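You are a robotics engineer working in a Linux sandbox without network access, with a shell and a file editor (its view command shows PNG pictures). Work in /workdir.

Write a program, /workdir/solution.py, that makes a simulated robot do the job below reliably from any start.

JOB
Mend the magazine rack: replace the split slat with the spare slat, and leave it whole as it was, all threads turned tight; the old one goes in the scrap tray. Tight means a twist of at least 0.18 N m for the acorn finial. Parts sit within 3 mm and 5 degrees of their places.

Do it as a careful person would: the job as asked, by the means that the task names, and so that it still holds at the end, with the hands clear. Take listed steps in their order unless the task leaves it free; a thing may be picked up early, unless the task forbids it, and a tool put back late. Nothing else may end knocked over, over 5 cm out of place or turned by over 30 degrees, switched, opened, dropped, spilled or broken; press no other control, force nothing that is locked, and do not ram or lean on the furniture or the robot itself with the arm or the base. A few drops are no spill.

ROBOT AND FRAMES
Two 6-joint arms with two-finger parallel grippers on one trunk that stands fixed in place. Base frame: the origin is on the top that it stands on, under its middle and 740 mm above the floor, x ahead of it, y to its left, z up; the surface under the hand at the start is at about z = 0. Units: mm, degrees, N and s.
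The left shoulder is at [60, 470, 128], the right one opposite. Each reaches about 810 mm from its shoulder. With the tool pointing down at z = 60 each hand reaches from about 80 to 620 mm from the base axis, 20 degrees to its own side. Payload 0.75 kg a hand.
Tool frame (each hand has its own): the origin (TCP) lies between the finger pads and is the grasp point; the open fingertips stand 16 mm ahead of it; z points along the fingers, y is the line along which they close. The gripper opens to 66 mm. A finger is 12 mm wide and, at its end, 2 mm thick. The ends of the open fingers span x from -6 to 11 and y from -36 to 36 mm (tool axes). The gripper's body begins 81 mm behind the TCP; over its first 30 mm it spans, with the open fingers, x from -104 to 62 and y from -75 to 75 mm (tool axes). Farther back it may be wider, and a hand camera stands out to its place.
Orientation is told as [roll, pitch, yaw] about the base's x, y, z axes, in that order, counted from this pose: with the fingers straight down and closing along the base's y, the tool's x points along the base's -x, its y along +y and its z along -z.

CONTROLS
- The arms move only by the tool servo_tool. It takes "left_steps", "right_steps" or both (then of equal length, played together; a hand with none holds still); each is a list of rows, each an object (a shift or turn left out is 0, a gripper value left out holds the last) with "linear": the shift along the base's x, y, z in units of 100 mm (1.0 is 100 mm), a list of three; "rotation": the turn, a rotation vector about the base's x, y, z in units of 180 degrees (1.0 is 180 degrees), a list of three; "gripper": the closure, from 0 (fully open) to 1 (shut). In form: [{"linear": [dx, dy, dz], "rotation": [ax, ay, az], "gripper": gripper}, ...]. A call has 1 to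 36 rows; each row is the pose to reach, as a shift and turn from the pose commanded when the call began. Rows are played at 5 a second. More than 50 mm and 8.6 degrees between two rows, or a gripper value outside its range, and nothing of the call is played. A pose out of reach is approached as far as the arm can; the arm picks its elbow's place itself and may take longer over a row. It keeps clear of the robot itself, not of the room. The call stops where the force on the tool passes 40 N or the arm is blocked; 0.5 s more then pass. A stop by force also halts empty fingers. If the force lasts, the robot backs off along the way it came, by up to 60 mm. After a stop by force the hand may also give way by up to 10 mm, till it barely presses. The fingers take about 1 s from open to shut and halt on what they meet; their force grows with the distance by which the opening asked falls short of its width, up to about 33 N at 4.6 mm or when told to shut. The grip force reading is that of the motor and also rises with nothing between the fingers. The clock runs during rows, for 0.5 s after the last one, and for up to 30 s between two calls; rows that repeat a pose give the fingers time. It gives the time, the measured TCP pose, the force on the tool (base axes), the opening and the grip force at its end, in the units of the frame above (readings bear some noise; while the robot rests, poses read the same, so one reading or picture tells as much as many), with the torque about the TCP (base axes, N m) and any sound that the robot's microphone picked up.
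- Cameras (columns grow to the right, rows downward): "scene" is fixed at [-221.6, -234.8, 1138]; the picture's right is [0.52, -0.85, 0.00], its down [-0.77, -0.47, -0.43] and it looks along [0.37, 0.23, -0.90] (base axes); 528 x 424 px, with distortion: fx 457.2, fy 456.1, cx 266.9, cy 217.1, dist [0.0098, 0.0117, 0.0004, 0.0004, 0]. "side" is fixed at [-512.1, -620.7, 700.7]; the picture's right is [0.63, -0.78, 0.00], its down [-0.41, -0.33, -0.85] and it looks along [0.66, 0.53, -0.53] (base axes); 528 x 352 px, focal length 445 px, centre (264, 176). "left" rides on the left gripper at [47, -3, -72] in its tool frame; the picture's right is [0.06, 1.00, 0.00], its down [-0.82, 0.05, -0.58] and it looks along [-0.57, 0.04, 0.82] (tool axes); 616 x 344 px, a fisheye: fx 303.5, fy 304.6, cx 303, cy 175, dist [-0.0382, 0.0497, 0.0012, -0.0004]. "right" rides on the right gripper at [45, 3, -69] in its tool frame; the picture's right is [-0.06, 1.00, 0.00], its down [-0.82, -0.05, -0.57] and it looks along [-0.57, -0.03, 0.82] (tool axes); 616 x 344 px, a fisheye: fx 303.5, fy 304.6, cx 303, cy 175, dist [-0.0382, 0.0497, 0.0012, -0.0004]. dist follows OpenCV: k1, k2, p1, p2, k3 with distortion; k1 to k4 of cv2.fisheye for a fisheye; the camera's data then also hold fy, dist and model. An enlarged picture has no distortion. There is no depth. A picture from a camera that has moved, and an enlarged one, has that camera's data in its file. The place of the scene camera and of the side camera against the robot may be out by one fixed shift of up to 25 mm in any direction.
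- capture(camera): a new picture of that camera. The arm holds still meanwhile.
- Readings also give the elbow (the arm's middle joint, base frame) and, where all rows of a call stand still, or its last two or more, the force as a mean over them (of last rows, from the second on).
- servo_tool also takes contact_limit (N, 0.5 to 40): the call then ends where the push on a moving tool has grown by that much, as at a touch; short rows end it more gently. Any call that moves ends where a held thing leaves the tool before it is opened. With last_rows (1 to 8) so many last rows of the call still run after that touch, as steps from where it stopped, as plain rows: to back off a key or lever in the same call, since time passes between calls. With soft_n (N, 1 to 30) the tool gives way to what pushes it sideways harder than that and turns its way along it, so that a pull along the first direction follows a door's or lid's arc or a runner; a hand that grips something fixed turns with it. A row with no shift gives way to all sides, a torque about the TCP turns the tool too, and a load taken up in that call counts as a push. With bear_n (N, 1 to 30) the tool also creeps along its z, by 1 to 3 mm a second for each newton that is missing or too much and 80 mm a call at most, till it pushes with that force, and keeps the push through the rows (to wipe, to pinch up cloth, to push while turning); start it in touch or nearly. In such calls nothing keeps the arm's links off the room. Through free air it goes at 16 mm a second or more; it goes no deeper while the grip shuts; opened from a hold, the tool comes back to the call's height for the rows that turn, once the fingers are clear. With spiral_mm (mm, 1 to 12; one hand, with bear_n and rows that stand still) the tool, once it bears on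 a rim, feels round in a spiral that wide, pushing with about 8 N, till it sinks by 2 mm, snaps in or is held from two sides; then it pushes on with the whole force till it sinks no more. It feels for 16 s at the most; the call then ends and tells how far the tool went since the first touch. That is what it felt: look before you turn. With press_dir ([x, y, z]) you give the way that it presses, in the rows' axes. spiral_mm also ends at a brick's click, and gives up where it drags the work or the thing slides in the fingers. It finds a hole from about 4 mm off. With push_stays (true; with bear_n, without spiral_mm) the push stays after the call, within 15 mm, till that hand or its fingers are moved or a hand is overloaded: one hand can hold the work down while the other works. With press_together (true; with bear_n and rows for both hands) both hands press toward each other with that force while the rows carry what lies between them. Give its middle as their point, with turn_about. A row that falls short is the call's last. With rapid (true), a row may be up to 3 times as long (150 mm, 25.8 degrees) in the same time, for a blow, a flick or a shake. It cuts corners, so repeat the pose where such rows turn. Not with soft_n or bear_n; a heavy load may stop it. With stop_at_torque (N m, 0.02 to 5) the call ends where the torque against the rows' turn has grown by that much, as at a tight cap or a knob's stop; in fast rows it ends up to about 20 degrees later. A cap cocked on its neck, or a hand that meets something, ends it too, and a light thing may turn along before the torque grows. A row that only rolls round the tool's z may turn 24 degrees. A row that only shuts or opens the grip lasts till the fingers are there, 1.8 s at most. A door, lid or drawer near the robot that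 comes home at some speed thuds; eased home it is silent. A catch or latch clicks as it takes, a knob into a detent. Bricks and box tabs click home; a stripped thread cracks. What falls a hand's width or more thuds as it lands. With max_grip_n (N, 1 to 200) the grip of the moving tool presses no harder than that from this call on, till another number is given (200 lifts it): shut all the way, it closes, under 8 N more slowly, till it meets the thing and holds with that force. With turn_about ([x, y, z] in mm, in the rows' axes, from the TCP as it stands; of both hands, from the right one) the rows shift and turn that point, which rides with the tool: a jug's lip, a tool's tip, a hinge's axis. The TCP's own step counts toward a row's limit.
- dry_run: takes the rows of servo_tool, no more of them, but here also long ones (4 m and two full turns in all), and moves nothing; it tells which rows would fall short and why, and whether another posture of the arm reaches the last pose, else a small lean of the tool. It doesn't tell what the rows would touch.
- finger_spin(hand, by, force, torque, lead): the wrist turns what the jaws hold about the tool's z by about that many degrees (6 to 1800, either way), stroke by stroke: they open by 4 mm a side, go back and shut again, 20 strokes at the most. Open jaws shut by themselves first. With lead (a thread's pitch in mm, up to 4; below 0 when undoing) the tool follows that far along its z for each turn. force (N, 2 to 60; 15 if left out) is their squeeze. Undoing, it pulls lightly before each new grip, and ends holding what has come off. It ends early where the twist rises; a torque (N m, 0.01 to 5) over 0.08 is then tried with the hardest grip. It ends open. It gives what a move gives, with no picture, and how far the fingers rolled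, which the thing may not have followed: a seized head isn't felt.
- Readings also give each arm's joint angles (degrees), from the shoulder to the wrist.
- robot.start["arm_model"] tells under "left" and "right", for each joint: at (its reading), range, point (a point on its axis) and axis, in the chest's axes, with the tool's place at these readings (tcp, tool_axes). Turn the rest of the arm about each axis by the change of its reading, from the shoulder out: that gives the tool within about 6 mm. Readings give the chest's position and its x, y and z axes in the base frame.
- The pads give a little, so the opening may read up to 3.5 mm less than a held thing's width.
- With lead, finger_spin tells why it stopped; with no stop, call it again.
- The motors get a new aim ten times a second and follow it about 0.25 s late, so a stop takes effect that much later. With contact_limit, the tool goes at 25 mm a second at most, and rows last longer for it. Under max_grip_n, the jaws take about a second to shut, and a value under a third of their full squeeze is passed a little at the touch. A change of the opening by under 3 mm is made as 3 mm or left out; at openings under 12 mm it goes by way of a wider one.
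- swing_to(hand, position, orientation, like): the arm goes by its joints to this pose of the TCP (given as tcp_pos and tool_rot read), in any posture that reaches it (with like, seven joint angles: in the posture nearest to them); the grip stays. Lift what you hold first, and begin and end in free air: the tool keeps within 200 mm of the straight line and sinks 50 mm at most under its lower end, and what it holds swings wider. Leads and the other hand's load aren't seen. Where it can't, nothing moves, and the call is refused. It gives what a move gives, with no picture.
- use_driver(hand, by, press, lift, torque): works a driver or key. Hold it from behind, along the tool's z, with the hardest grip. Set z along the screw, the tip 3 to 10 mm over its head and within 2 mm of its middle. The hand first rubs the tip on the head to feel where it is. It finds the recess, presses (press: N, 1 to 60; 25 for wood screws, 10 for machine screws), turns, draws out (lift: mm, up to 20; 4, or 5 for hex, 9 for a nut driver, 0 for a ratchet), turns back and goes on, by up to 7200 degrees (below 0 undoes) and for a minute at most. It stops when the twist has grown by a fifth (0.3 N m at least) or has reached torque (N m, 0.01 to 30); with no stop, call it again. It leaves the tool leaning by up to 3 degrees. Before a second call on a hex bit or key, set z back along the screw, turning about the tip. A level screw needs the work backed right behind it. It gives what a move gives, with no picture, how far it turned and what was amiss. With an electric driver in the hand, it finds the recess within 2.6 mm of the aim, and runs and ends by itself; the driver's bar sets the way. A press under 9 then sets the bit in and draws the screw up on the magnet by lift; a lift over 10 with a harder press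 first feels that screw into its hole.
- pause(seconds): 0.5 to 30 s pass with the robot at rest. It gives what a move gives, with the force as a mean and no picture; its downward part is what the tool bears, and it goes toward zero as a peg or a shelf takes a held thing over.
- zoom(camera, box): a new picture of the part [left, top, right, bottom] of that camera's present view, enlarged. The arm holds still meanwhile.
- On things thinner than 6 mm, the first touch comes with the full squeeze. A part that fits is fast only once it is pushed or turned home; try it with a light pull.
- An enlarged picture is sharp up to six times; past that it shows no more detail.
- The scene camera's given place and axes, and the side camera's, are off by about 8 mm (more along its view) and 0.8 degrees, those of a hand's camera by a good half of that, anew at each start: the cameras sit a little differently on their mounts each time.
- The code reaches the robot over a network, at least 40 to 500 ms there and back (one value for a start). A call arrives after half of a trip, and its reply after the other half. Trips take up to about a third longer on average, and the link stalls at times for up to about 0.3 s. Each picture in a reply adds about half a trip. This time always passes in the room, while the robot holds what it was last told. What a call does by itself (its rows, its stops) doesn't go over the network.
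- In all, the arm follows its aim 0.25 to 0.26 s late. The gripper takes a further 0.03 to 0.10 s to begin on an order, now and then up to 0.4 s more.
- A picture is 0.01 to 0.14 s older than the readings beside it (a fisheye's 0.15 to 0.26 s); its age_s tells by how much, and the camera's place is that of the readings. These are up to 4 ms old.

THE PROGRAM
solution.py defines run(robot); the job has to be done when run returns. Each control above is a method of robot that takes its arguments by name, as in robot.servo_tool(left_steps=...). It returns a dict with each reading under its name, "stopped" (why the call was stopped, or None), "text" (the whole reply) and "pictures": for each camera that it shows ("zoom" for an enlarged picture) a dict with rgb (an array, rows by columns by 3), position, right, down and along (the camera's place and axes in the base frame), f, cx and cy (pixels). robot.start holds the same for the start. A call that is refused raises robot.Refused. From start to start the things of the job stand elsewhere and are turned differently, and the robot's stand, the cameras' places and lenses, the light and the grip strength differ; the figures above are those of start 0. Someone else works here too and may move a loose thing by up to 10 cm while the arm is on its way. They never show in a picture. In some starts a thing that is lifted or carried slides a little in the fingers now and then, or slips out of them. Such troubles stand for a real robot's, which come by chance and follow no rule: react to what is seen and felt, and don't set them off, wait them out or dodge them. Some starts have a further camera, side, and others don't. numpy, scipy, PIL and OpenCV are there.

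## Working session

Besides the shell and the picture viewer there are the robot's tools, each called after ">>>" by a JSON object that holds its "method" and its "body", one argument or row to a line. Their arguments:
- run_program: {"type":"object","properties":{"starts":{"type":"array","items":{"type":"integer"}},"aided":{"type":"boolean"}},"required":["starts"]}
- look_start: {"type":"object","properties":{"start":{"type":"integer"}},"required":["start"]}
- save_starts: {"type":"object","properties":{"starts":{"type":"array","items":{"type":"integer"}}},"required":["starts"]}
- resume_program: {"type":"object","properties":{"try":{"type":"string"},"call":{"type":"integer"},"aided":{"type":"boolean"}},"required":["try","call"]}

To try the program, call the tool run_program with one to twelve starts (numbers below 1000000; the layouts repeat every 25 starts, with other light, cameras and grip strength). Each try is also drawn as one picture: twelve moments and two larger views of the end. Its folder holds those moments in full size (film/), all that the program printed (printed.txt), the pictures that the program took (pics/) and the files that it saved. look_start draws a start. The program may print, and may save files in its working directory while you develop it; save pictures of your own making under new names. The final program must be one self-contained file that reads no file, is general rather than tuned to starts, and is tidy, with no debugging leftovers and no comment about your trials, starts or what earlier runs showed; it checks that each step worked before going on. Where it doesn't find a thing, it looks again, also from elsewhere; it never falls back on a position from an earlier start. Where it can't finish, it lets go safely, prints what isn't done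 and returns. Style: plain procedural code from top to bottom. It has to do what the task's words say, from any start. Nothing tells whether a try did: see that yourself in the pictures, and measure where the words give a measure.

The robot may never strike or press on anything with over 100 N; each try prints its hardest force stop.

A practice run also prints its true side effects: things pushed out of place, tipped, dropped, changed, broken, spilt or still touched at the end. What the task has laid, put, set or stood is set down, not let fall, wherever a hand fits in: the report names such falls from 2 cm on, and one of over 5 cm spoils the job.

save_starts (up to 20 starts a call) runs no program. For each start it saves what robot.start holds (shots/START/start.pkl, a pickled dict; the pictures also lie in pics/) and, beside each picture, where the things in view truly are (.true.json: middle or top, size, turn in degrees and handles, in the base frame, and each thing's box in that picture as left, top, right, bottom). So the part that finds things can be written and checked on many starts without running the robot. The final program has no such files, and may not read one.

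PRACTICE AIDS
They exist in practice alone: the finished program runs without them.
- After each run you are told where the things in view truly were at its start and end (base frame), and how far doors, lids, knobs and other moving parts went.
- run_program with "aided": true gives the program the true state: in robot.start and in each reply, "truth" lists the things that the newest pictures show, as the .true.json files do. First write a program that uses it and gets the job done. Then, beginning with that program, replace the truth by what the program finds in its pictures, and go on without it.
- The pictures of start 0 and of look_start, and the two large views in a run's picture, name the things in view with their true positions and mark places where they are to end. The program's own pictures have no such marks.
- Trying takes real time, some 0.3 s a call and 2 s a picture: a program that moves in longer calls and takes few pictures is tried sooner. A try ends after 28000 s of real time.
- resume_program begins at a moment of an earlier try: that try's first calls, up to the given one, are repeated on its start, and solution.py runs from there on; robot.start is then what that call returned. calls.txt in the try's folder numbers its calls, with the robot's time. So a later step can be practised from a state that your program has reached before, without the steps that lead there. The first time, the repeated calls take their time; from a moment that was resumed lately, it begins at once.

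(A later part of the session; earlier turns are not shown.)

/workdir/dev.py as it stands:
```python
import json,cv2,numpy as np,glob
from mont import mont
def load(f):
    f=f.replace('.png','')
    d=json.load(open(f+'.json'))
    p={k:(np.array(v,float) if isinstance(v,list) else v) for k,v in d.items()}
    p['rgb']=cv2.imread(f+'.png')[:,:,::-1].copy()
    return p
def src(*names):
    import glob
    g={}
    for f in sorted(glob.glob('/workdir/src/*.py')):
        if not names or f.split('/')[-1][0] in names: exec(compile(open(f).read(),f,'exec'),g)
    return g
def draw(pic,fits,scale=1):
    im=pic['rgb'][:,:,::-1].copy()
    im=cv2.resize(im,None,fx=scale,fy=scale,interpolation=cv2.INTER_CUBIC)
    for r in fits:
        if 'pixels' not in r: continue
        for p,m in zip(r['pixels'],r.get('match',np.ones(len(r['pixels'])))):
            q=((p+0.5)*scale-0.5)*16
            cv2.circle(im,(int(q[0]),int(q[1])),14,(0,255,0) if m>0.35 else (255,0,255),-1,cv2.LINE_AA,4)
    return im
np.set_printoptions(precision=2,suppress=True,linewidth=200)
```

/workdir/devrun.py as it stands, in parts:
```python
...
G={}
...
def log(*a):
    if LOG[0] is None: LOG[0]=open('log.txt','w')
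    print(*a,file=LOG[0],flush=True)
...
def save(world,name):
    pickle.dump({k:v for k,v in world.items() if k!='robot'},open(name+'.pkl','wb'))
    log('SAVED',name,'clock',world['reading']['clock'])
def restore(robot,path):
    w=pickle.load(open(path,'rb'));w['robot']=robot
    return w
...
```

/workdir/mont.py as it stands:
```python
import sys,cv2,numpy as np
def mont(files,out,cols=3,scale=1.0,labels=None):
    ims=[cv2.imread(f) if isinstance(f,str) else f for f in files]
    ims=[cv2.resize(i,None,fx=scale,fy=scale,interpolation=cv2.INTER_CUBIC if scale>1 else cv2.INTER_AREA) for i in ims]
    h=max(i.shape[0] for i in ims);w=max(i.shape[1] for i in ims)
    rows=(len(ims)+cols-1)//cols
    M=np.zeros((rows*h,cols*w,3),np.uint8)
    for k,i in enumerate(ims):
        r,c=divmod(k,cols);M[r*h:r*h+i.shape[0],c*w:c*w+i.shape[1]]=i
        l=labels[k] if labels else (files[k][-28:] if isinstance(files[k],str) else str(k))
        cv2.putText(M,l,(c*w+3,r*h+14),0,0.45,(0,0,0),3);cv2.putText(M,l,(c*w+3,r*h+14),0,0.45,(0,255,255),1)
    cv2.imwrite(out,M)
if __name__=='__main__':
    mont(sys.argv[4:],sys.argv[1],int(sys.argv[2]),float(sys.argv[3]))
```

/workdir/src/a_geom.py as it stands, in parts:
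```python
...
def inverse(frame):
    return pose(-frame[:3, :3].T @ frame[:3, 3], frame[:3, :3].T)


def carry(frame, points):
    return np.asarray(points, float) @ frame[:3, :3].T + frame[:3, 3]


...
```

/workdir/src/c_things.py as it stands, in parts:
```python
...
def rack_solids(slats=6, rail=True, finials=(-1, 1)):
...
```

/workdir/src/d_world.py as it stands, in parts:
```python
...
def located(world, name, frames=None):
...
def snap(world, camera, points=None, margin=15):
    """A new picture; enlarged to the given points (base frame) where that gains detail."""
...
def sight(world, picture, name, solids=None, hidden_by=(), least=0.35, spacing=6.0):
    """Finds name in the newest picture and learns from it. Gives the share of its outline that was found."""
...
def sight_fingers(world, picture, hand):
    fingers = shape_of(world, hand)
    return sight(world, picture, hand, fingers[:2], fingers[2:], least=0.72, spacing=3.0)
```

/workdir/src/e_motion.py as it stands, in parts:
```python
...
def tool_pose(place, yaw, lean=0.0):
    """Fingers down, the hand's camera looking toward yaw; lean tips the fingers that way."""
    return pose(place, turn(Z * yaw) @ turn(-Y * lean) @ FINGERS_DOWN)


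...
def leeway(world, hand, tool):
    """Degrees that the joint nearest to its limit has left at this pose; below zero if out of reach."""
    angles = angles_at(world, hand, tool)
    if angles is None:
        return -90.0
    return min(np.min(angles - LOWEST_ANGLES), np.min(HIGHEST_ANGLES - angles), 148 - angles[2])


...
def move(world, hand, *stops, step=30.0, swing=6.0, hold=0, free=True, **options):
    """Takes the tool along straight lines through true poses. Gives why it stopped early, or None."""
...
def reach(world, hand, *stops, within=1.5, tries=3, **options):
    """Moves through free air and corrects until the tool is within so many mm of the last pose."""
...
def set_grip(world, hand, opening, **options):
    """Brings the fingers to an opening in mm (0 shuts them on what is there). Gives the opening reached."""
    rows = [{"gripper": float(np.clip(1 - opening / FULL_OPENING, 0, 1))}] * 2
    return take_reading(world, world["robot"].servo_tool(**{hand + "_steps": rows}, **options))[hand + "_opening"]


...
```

View /workdir/v/a.png

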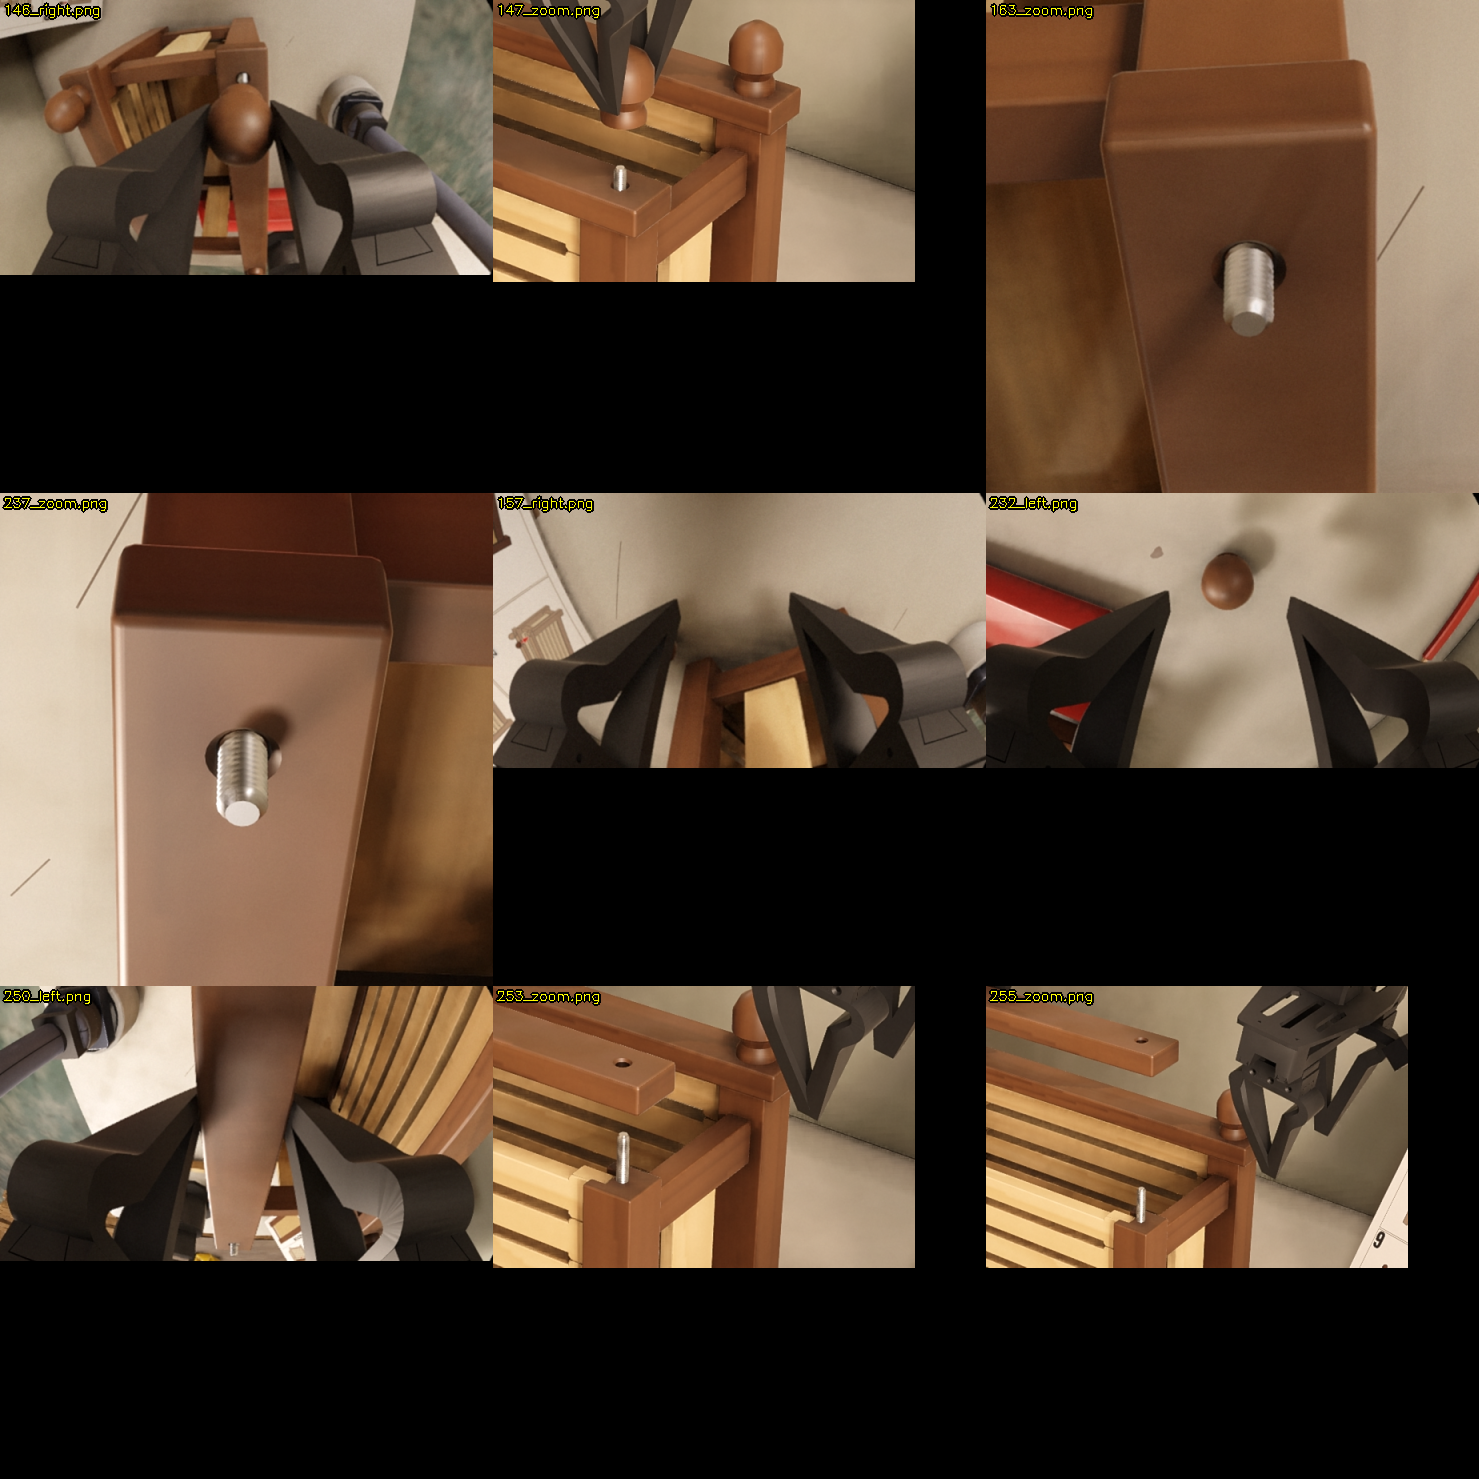

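```bash
cd /workdir/runs/013_start0/ && head -22 log.txt | cut -c1-200; grep -n "35[0-9]\.\|36[0-9]\." calls.txt
```

```text
mv 180 r [ 175.6 -121.9  242. ] err [ 0.6  2.1 -1.2] [-0.2  0.1 -0.1] dq [ 0.   0.5 -0.4 -0.   0.1  0.1] F [-0.7, -2.0, -0.9] o 44.1  
mv 181 r [ 175.6 -121.9  242. ] err [ 0.3  0.5 -1.7] [-0.3  0.1  0.4] dq [-0.   0.3 -0.1 -0.   0.1 -0.4] F [3.1, 11.1, 3.1] o 44.1  
mv 182 r [ 175.6 -121.9  242. ] err [ 0.4  0.2 -2.5] [ 0.  -0.   0.1] dq [-0.   0.   0.5 -0.  -0.5 -0.1] F [3.2, 11.9, 4.8] o 44.1  
mv 184 r [ 175.6 -121.9  242. ] err [0.1 0.9 2. ] [ 0.3 -0.2 -0.4] dq [ 0.1 -0.  -0.4 -0.1  0.1  0.5] F [0.5, 0.0, -4.4] o 44.1  
grip 26.2
mv 188 r [ 175.6 -121.9  275. ] err [ 0.1  0.3 -1.6] [0.2 0.  0.2] dq [-0.  -0.1  0.5  0.1 -0.5 -0.3] F [-2.0, -8.7, -7.4] o 26.2  
mv 189 r [ 175.6 -121.9  275. ] err [-0.1  0.7 -0.4] [-0.  0. -0.] dq [ 0.   0.1 -0.1  0.  -0.   0.1] F [-2.6, -9.4, -5.9] o 26.2  
mv 193 r [ 225. -215.   40.] err [ 1.6  2.5 46.1] [ 0.5 -0.2  0.1] dq [-0.1 -5.1 -4.4  0.1  8.9 -0.3] F [1.1, 1.7, -0.9] o 26.2 stopped in row 14 (right hand): the force on the tool passed its limit a
mv 195 r [ 225. -215.   20.] err [ 8.5 13.8 58. ] [ 4.6 -2.7 -0.1] dq [-0.  -7.5 -4.2  0.1  6.4 -0. ] F [-2.2, -1.4, -0.1] o 26.2 stopped in row 10 (right hand): the force on the tool passed its limit
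mv 198 r [ 225. -215.   70.] err [ 4.9 10.  11.5] [ 2.8 -1.5 -0.5] dq [ 0.1 -1.2 -1.1  0.1 -0.9  0.5] F [0.4, 1.4, 18.1] o 50.4  ?
mv 200 r [ 225. -215.   70.] err [ 4.9  9.8 11.6] [ 2.7 -1.4 -0.3] dq [ 0.  -1.1 -1.2  0.3 -0.7  0.2] F [2.5, 4.6, 20.7] o 50.4  
mv 201 r [ 225. -215.   70.] err [ 4.9  9.6 11.7] [ 2.7 -1.4 -0.3] dq [ 0.  -1.2 -1.2  0.3 -0.7  0.2] F [-0.9, 0.1, 17.6] o 50.4  
mv 202 r [ 225. -215.   70.] err [ 4.9  9.6 11.8] [ 2.6 -1.3 -0.3] dq [ 0.  -1.1 -1.2  0.2 -0.6  0.2] F [-0.8, 0.0, 17.5] o 50.4  
  see 001 right camera f303 right share 0.83 n 148 step [ 0.   -0.01 -0.08 -0.01 -0.02 -0.01] sur 0.4 sd [0.09 0.06 0.21 0.09 0.12 0.11] 
mv 205 r [ 225. -215.  300.] err [ 1.6 -0.2  0.4] [ 0.  -0.1  0.3] dq [-0.2  0.1 -0.2 -0.1  0.  -0.5] F [-2.4, -6.3, -5.1] o 50.4  
mv 208 r [ 176.9 -155.9  270. ] err [-1.2 -0.  -1.7] [0.  0.1 0.2] dq [ 0.1 -0.1  0.4  0.1 -0.3 -0.1] F [1.1, 2.1, 3.6] o 66.1  
  see 002 right camera f303 right share 0.69 n 126 step [ 0.03 -0.    0.1  -0.01  0.03  0.01] sur 0.5 sd [0.1  0.07 0.21 0.09 0.11 0.11] REJECTED
  see 003 right camera f303 rack share 0.52 n 227 step [ 1.75  1.06 -0.3   0.01  0.01 -0.01] sur 2.9 sd [0.31 0.3  0.34 0.07 0.09 0.07] 
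mv 211 r [ 180.7 -235.4  300. ] err [ 0.4 -0.8  2.9] [ 0.5 -0.4  0.1] dq [-0.1 -0.4 -0.2 -0.1  0.  -0.2] F [2.5, 7.3, 4.5] o 66.1  
mv 212 l [165.3 150.3 290. ] err [-1.1  1.  -4.2] [0.2 0.  0.1] dq [ 0.1 -0.3  1.1 -0.  -0.6  0.2] F [-3.0, 8.4, -6.7] o 66.1  
mv 214 l [165.3 150.3 290. ] err [-1.1  0.1 -1.6] [0.2 0.1 0.1] dq [ 0.1  0.   0.3  0.1 -0.1  0.2] F [-2.5, 8.4, -8.2] o 66.1  
mv 215 l [165.3 150.3 290. ] err [-0.8  0.9 -0.9] [0.4 0.1 0.1] dq [ 0.1  0.   0.1 -0.1  0.2  0.2] F [-1.5, 5.6, -7.6] o 66.1  
208:208 350.7 s servo_tool
209:209 352.2 s servo_tool
210:210 352.4 s capture
211:211 355.3 s servo_tool
212:212 355.5 s capture
213:213 355.8 s zoom
214:214 357.4 s servo_tool
215:215 357.6 s zoom
216:216 357.9 s zoom
217:217 366.0 s servo_tool
```

```bash
cd /workdir && cat > solution.py <<'EOF'
import sys; sys.path.insert(0,'/workdir')
import devrun; globals().update({k:v for k,v in devrun.G.items() if not k.startswith('__')})
def look(w,h,names=('rack',)):
    p=snap(w,h); sight_fingers(w,p,h)
    for n in names: sight(w,p,n)
def go(w,h,*a,**k):
    s=reach(w,h,*a,**k)
    if s: raise RuntimeError(s)
def run(robot):
    w=restore(robot,'/workdir/runs/013_start0/c.pkl');h='left'
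    R=located(w,'rack')
    move(w,h,R@tool_pose((0,0,260),-90,10),step=5,free=False)
    w['shapes']['rack']=rack_solids(finials=(),rail=False)
    go(w,h,R@tool_pose((0,0,290),-90,10),tool_pose((390,340,290),-90,10),tool_pose((390,340,35),-90,10),within=2)
    move(w,h,tool_pose((390,340,14),-90,10),step=4,free=False)
    set_grip(w,h,66); go(w,h,tool_pose((390,340,100),-90,10),within=5); look(w,h,())
    go(w,h,tool_pose((390,340,290),-90,10),within=5)
    D=[]
    for h in HANDS:
        s=SIDE[h]
        for p,yaw,lean in (((0,150,260),-90,0),((0,110,250),-90,-12),((40,180,260),-110,10),((10,20,260),-90,20),((10,-20,250),-90,25)):
            P=R@tool_pose((p[0],s*p[1],p[2]),s*yaw,lean)
            if leeway(w,h,P)<0: log('skip',p); continue
            go(w,h,P,within=5); look(w,h); R=located(w,'rack')
            e=s if p[1]>100 else -s
            pic=snap(w,h,carry(R,[(x,e*130+y,z) for x in (-18,18) for y in(-25,22) for z in(190,220)]))
            D.append((pic,inverse(located(w,'picture'))@R,e))
        go(w,h,R@tool_pose((0,s*250,300),-90*s,10),within=5)
    save(w,'d')
    h='left'
    go(w,h,R@tool_pose((0,0,250),-90,10)); look(w,h); R=located(w,'rack'); set_grip(w,h,40)
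    go(w,h,R@tool_pose((0,0,186),-90,10),within=1)
    log('grip',set_grip(w,h,0)); snap(w,h)
    move(w,h,R@tool_pose((0,0,250),-90,10),step=4,free=False); snap(w,h)
    h='right';s=-1; w['shapes']['rack']=rack_solids(5,finials=(),rail=False)
    for p,yaw,lean in (((0,220,270),-90,10),((30,230,230),-100,30)):
        go(w,h,R@tool_pose((p[0],s*p[1],p[2]),s*yaw,lean),within=5); look(w,h); R=located(w,'rack')
        pic=snap(w,h,carry(R,[(x,-130+y,z) for x in (-18,18) for y in(-25,22) for z in(190,260)]))
        pic=snap(w,h,carry(R,[(x,130+y,z) for x in (-18,18) for y in(-25,22) for z in(160,260)]))
    snap(w,'side',carry(R,[(0,136,z) for z in(160,260)]),10);snap(w,'side',carry(R,[(0,-136,z) for z in(160,260)]),10)
    snap(w,'scene',carry(R,[(0,136,z) for z in(160,260)]),10);snap(w,'scene',carry(R,[(0,-136,z) for z in(160,260)]),10)
    pickle.dump(D,open('D.pkl','wb'));save(w,'e')
import pickle
EOF
```

```text
(no output)
```

>>> {"method": "resume_program", "body": {
  "try": "runs/013_start0",
  "call": 209,
  "aided": true
}}

```text
start 0: the program ran to its end; ended at 427 s after 65 calls; force stops 2, the hardest at 40 N; side effects: wr frame was pushed out of place; wr slat5 is still touched; picture: runs/014_start0/film.png
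truly, at the start (base frame, mm): ash slat middle [78.0, -50.0, 56.0], turned -90.0 degrees; ash slat middle [78.0, -50.0, 81.0], turned -90.0 degrees; spare slat middle [106.0, -298.0, 12.0], turned -3.0 degrees; ash slat middle [78.0, -50.0, 131.0], turned -90.0 degrees; ash slat middle [78.0, -50.0, 156.0], turned -90.0 degrees; ash slat middle [78.0, -50.0, 181.0], turned -90.0 degrees; top rail middle [78.0, -50.0, 204.0], turned -90.0 degrees; acorn finial middle [78.0, 86.0, 231.0], turned -90.0 degrees; acorn finial middle [78.0, -186.0, 231.0], turned -90.0 degrees; split slat middle [78.0, -50.0, 106.0], turned -90.0 degrees; scrap top [130.0, 260.0, 4.0], turned -90.0 degrees; leaflet middle [432.0, -390.0, 133.0], turned -105.0 degrees; magazine rack middle [141.0, -50.0, 125.0], turned -90.0 degrees; carpenter pencil middle [539.0, 457.0, 4.0], turned -84.0 degrees; scrap tray middle [130.0, 260.0, 18.0], turned -90.0 degrees
truly, at the end (base frame, mm): ash slat middle [172.0, 12.0, 56.0], turned -88.0 degrees; ash slat middle [172.0, 13.0, 81.0], turned -88.0 degrees; spare slat middle [106.0, -298.0, 12.0], turned -3.0 degrees; ash slat middle [172.0, 13.0, 131.0], turned -88.0 degrees; ash slat middle [172.0, 13.0, 156.0], turned -88.0 degrees; ash slat middle [172.0, 14.0, 248.0], turned -88.0 degrees; top rail middle [393.0, 339.0, 8.0], turned -90.0 degrees; acorn finial middle [332.0, 377.0, 19.0], turned 167.0 degrees; acorn finial middle [321.0, -163.0, 14.0], turned -67.0 degrees; split slat middle [172.0, 13.0, 106.0], turned -88.0 degrees; scrap top [130.0, 260.0, 4.0], turned -90.0 degrees; magazine rack middle [235.0, 15.0, 125.0], turned -88.0 degrees; leaflet middle [432.0, -390.0, 133.0], turned -105.0 degrees; scrap tray middle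 [130.0, 260.0, 18.0], turned -90.0 degrees
```

```bash
cd /workdir; grep -v "^mv" runs/014_start0/log.txt | grep -v "left left\|f303 left\|f303 right" | cut -c1-200; ls runs/014_start0/pics/*png | xargs -n1 basename | tr '\n' ' '
```

```text
  see 003 left camera f303 rack share 0.62 n 277 step [ 0.75 -1.05  0.13  0.01 -0.06 -0.15] sur 2.5 sd [0.27 0.27 0.3  0.07 0.09 0.06] 
  see 005 left camera f303 rack share 0.59 n 221 step [ 0.22 -0.43 -0.29  0.02 -0.06 -0.15] sur 1.7 sd [0.26 0.24 0.31 0.07 0.09 0.06] 
  see 007 left camera f303 rack share 0.55 n 251 step [ 0.43 -1.26  0.27 -0.06  0.03 -0.01] sur 1.8 sd [0.26 0.27 0.27 0.06 0.09 0.07] 
  see 009 left camera f303 rack share 0.59 n 212 step [ 0.18  0.35 -0.04  0.06  0.08 -0.07] sur 1.3 sd [0.29 0.36 0.25 0.09 0.09 0.08] 
  see 011 left camera f303 rack share 0.55 n 179 step [-0.3  -0.13  0.08  0.03  0.07 -0.06] sur 0.9 sd [0.31 0.32 0.24 0.1  0.09 0.09] 
  see 013 right camera f303 rack share 0.53 n 236 step [ 0.27 -1.45 -0.41 -0.04  0.01 -0.11] sur 2.2 sd [0.29 0.27 0.34 0.07 0.09 0.07] 
skip (0, 110, 250)
  see 015 right camera f303 rack share 0.51 n 225 step [ 0.47 -0.43 -0.13  0.05 -0.01 -0.22] sur 2.0 sd [0.28 0.28 0.28 0.07 0.09 0.08] 
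  see 017 right camera f303 rack share 0.50 n 159 step [ 1.06 -0.99 -0.07 -0.08 -0.01 -0.13] sur 2.2 sd [0.32 0.39 0.28 0.1  0.1  0.09] 
  see 019 right camera f303 rack share 0.50 n 148 step [ 0.33 -0.31  0.09 -0.04  0.04  0.03] sur 1.1 sd [0.34 0.36 0.26 0.1  0.1  0.09] 
SAVED d clock 402.8
  see 021 left camera f303 rack share 0.59 n 188 step [-0.24 -0.16  0.06 -0.   -0.   -0.07] sur 0.7 sd [0.28 0.34 0.26 0.1  0.08 0.08] 
grip 10.8
  see 023 right camera f303 rack share 0.49 n 201 step [ 0.72 -0.49 -0.03  0.01 -0.   -0.09] sur 1.3 sd [0.3  0.36 0.35 0.08 0.1  0.07] 
  see 025 right camera f303 rack share 0.49 n 212 step [ 1.17 -0.85 -0.6  -0.12 -0.02 -0.24] sur 1.8 sd [0.26 0.38 0.31 0.08 0.1  0.07] 
SAVED e clock 424.7
261_left.png 264_left.png 265_zoom.png 267_left.png 268_zoom.png 270_left.png 271_zoom.png 273_left.png 274_zoom.png 276_left.png 278_zoom.png 282_right.png 283_zoom.png 285_right.png 286_zoom.png 288_right.png 289_zoom.png 291_right.png 292_zoom.png 298_left.png 305_left.png 307_left.png 309_right.png 310_zoom.png 311_zoom.png 313_right.png 314_zoom.png 315_zoom.png 316_zoom.png 317_zoom.png 318_zoom.png 319_zoom.png 
```

```bash
cd /workdir/runs/014_start0/pics && python3 ../../../mont.py ../../../v/a.png 3 0.85 265_zoom.png 268_zoom.png 271_zoom.png 278_zoom.png 310_zoom.png 311_zoom.png; python3 ../../../mont.py ../../../v/b.png 3 0.85 314_zoom.png 315_zoom.png 316_zoom.png 317_zoom.png 305_left.png 307_left.png; grep "^mv" ../log.txt | grep stopped | cut -c1-330
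```

```text
(no output)
```

View /workdir/v/a.png

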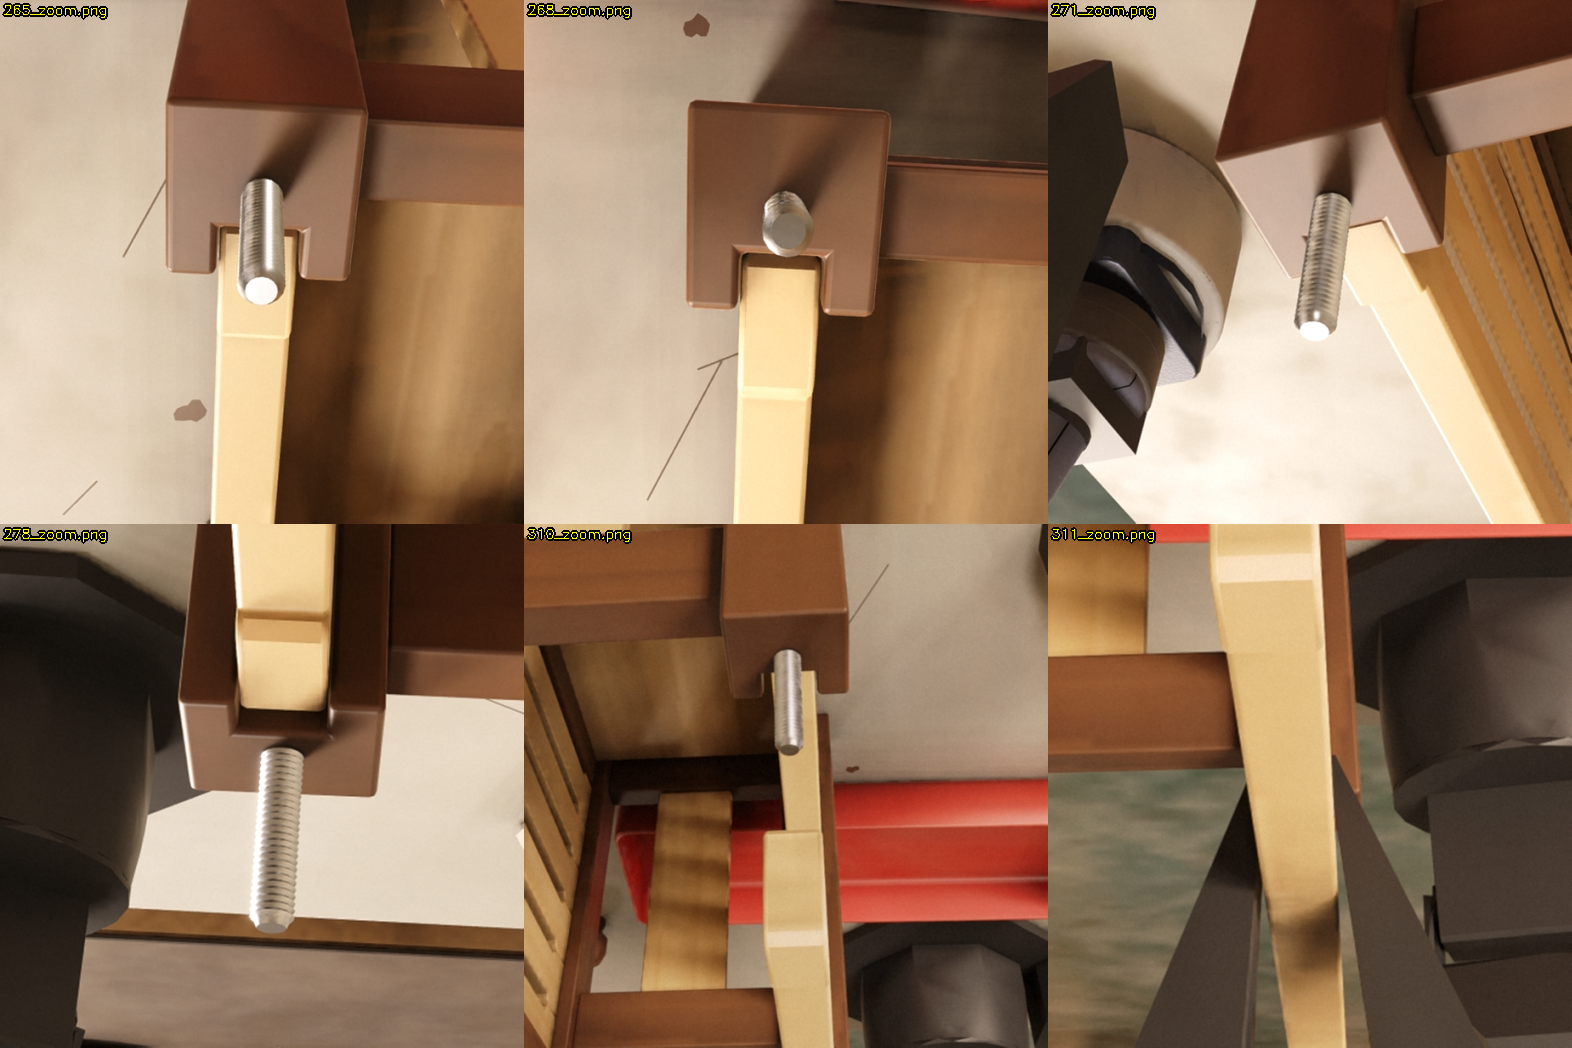

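View /workdir/v/b.png

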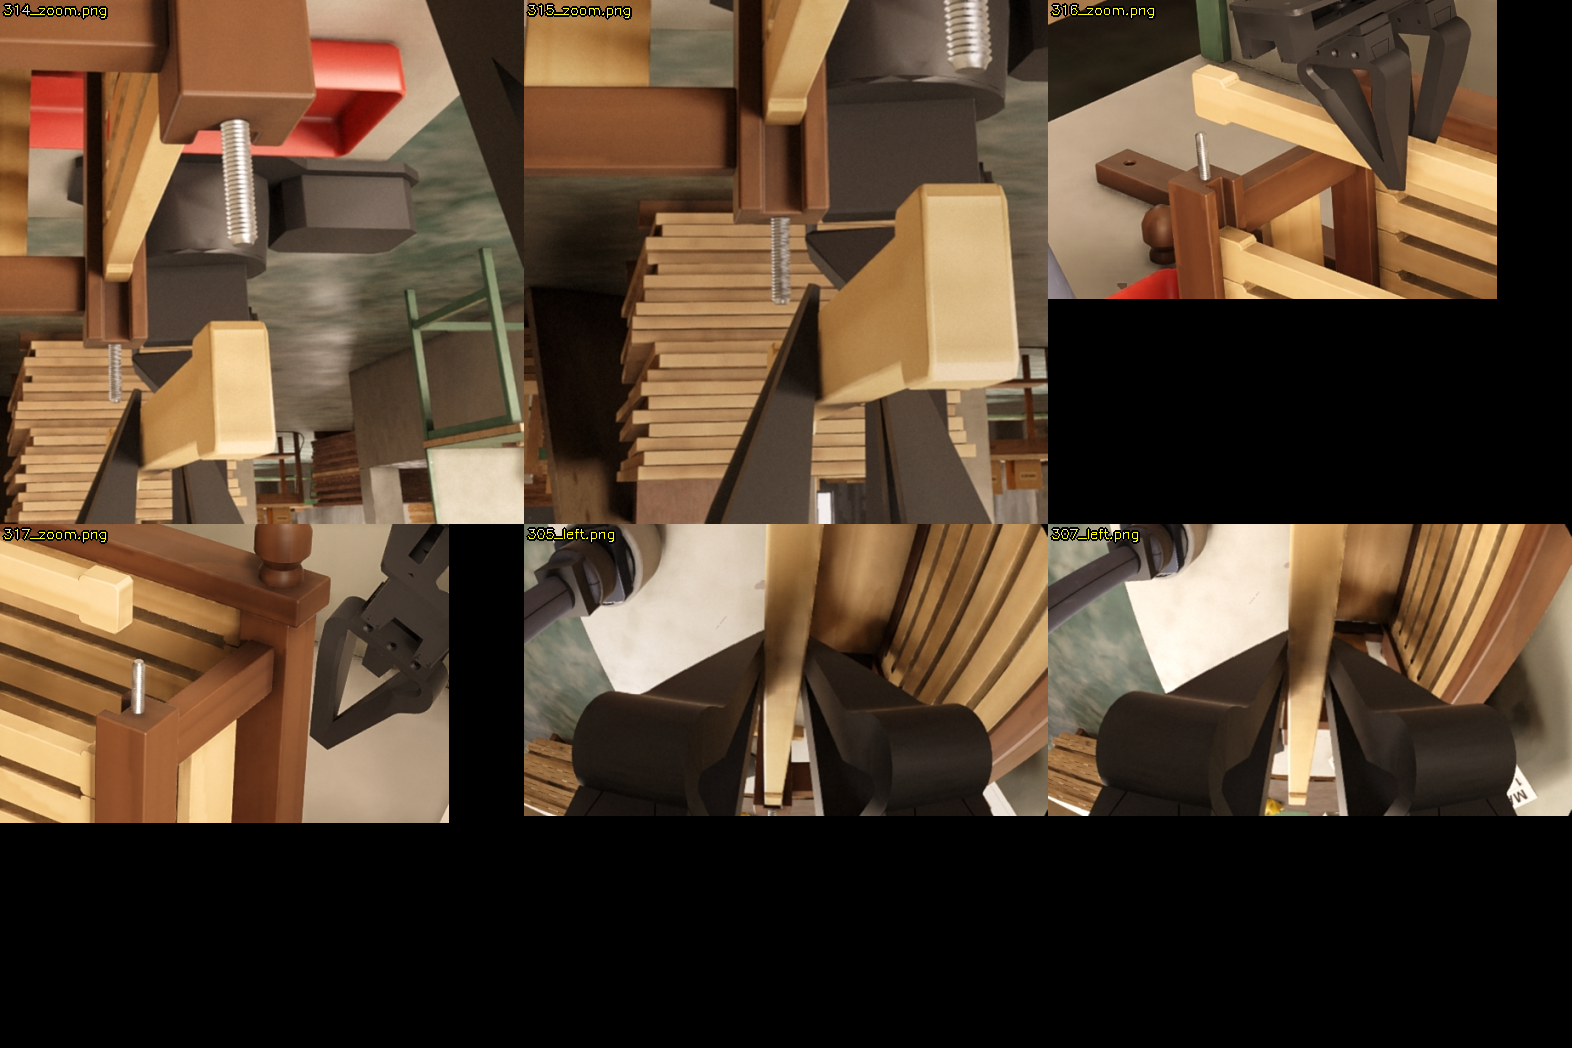

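```bash
cd /workdir && cat ba.py | head -70; cat t2.py; python3 - <<'EOF'
import cv2
from mont import mont
d='runs/014_start0/pics/'
a=cv2.imread(d+'315_zoom.png')[190:480,380:616];b=cv2.imread(d+'317_zoom.png')[20:140,50:170];c=cv2.imread(d+'316_zoom.png')[60:180,150:270];e=cv2.imread(d+'268_zoom.png')[240:500,200:440]
mont([cv2.resize(x,None,fx=k,fy=k,interpolation=cv2.INTER_CUBIC) for x,k in((a,2.4),(b,5),(c,5),(e,2.6))],'v/a.png',2)
EOF
```

```text
from dev import *
globals().update(src('a','b'))
def bundle(boxes,q,free,pics,poses,iters=(6,5,4,3,2,2,1.5,1.2,1,1),others=None,rigid=None):
    """boxes(q)-> list of (lo,hi,stuff,bevel)"""
    for blur in iters:
        B=boxes(q); S=[block(*zip(lo,hi),st,bv) for lo,hi,st,bv in B]
        lo=np.array([b[0] for b in B],float);hi=np.array([b[1] for b in B],float)
        dl=[];dh=[]
        for k in free:
            B2=boxes(dict(q,**{k:q[k]+0.01}))
            dl.append((np.array([b[0] for b in B2])-lo)/0.01);dh.append((np.array([b[1] for b in B2])-hi)/0.01)
        n=len(free)+6*len(pics);H=np.eye(n)*0.3;g=np.zeros(n);tot=0;cnt=0
        for i,(p,T) in enumerate(zip(pics,poses)):
            e=outline(p,placed(S,T),others[i] if others else [],4.)
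            px,nr,pl,stg=edge_evidence(p,e,int(2.5*blur+2))
            w,t=support(np.zeros(len(px)),pl,stg,blur); tot+=support(np.zeros(len(px)),pl,stg,1)[0].sum();cnt+=len(px)
            own=carry(inverse(T),e['points']);o=e['owner'];fr=(own-lo[o])/(hi[o]-lo[o])
            J=np.zeros((len(px),n))
            for j in range(len(free)):
                d=dl[j][o]*(1-fr)+dh[j][o]*fr
                J[:,j]=np.sum(nr*(project(p,carry(T,own+0.01*d))-px),1)/0.01
            for j in range(6):
                J[:,len(free)+6*i+j]=np.sum(nr*(project(p,carry(nudged(T,0.01*np.eye(6)[j]),own))-px),1)/0.01
            H+=J.T@(J*w[:,None]);g+=J.T@(w*t)
        d=np.linalg.solve(H,g)
        for j,k in enumerate(free): q[k]+=d[j]
        for i in range(len(pics)): poses[i]=nudged(poses[i],d[len(free)+6*i:][:6])
    sd=np.sqrt(np.diag(np.linalg.inv(H)))
    print('score',tot,cnt,{k:(round(float(q[k]),2),round(float(sd[j]),2)) for j,k in enumerate(free)})
    return q,poses
from ba import *
import pickle
def boxes(q):
    S=[]
    def add(xs,ys,zs,st,bv=0): S.append((*zip(xs,ys,zs),st,bv))
    W=q['W'];P=q['P'];px=q['px'];py=q['py'];bv=q['bv']
    for x in (0,W):
        for y in(-P,P): add((x-px,x+px),(y-py,y+py),(0,196),WALNUT,bv)
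        add((x-q['rw'],x+q['rw']),(-156,156),(196,q['rt']),WALNUT,bv)
        add((x-q['lw'],x+q['lw']),(-P+py,P-py),(q['l0'],q['l1']),WALNUT,bv)
    for y in (-P,P):
        add((px,W-px),(y-q['cw'],y+q['cw']),(q['c0'],q['c1']),WALNUT,bv)
        add((px,W-px),(y-q['cw'],y+q['cw']),(q['d0'],q['d1']),WALNUT,bv)
        add((W/2-q['pw'],W/2+q['pw']),(y-q['pt'],y+q['pt']),(q['d1'],q['c0']),ASH,0.5)
    for x in (0,W): add((x-6,x+6),(-P+py,P-py),(q['l1'],193),ASH)
    add((q['lw'],W-q['lw']),(-q['fl'],q['fl']),(q['f1']-6,q['f1']),ASH)
    return S
q=dict(W=120,P=136,px=14,py=14,rw=16,rt=212,lw=8,l0=22,l1=44,cw=8,c0=164,c1=186,d0=22,d1=44,pw=20,pt=4,fl=122,f1=36,bv=1)
Tr=shift(78,-50,0)
fs=['runs/003_start0/pics/00%d_zoom'%k for k in (1,2,3,4,6)]+sorted(glob.glob('runs/006_start0/pics/*zoom.png'))[:7]
pics=[load(f) for f in fs]
free=[k for k in q if k not in('bv',)]
for rep in range(3):
    S=[block(*zip(lo,hi),st,bv) for lo,hi,st,bv in boxes(q)]
    poses=[]
    for f,p in zip(fs,pics):
        G=inverse(stated_pose(p))@Tr
        poses.append(fit(p,S,G,freedom_about(G,np.eye(4),8,0.8) if '003_' in f else freedom_about(G,shift(0,0,80),5,3))['pose'])
    q,poses=bundle(boxes,q,free,pics,poses,iters=(6,6,5,5,4,4,3,3,2,2,1.5,1.2,1,1))
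S=[block(*zip(lo,hi),st,bv) for lo,hi,st,bv in boxes(q)]
ims=[]
for f,p,T in zip(fs,pics,poses):
    r=fit(p,S,T,freedom_about(T,np.eye(4),0.1,0.01)); print(f,r['share'],offset(stated_pose(p),Tr@inverse(T)));ims.append(draw(p,[r]))
mont([ims[k] for k in (5,6,7,8,9,10)],'v/a.png',3)
```

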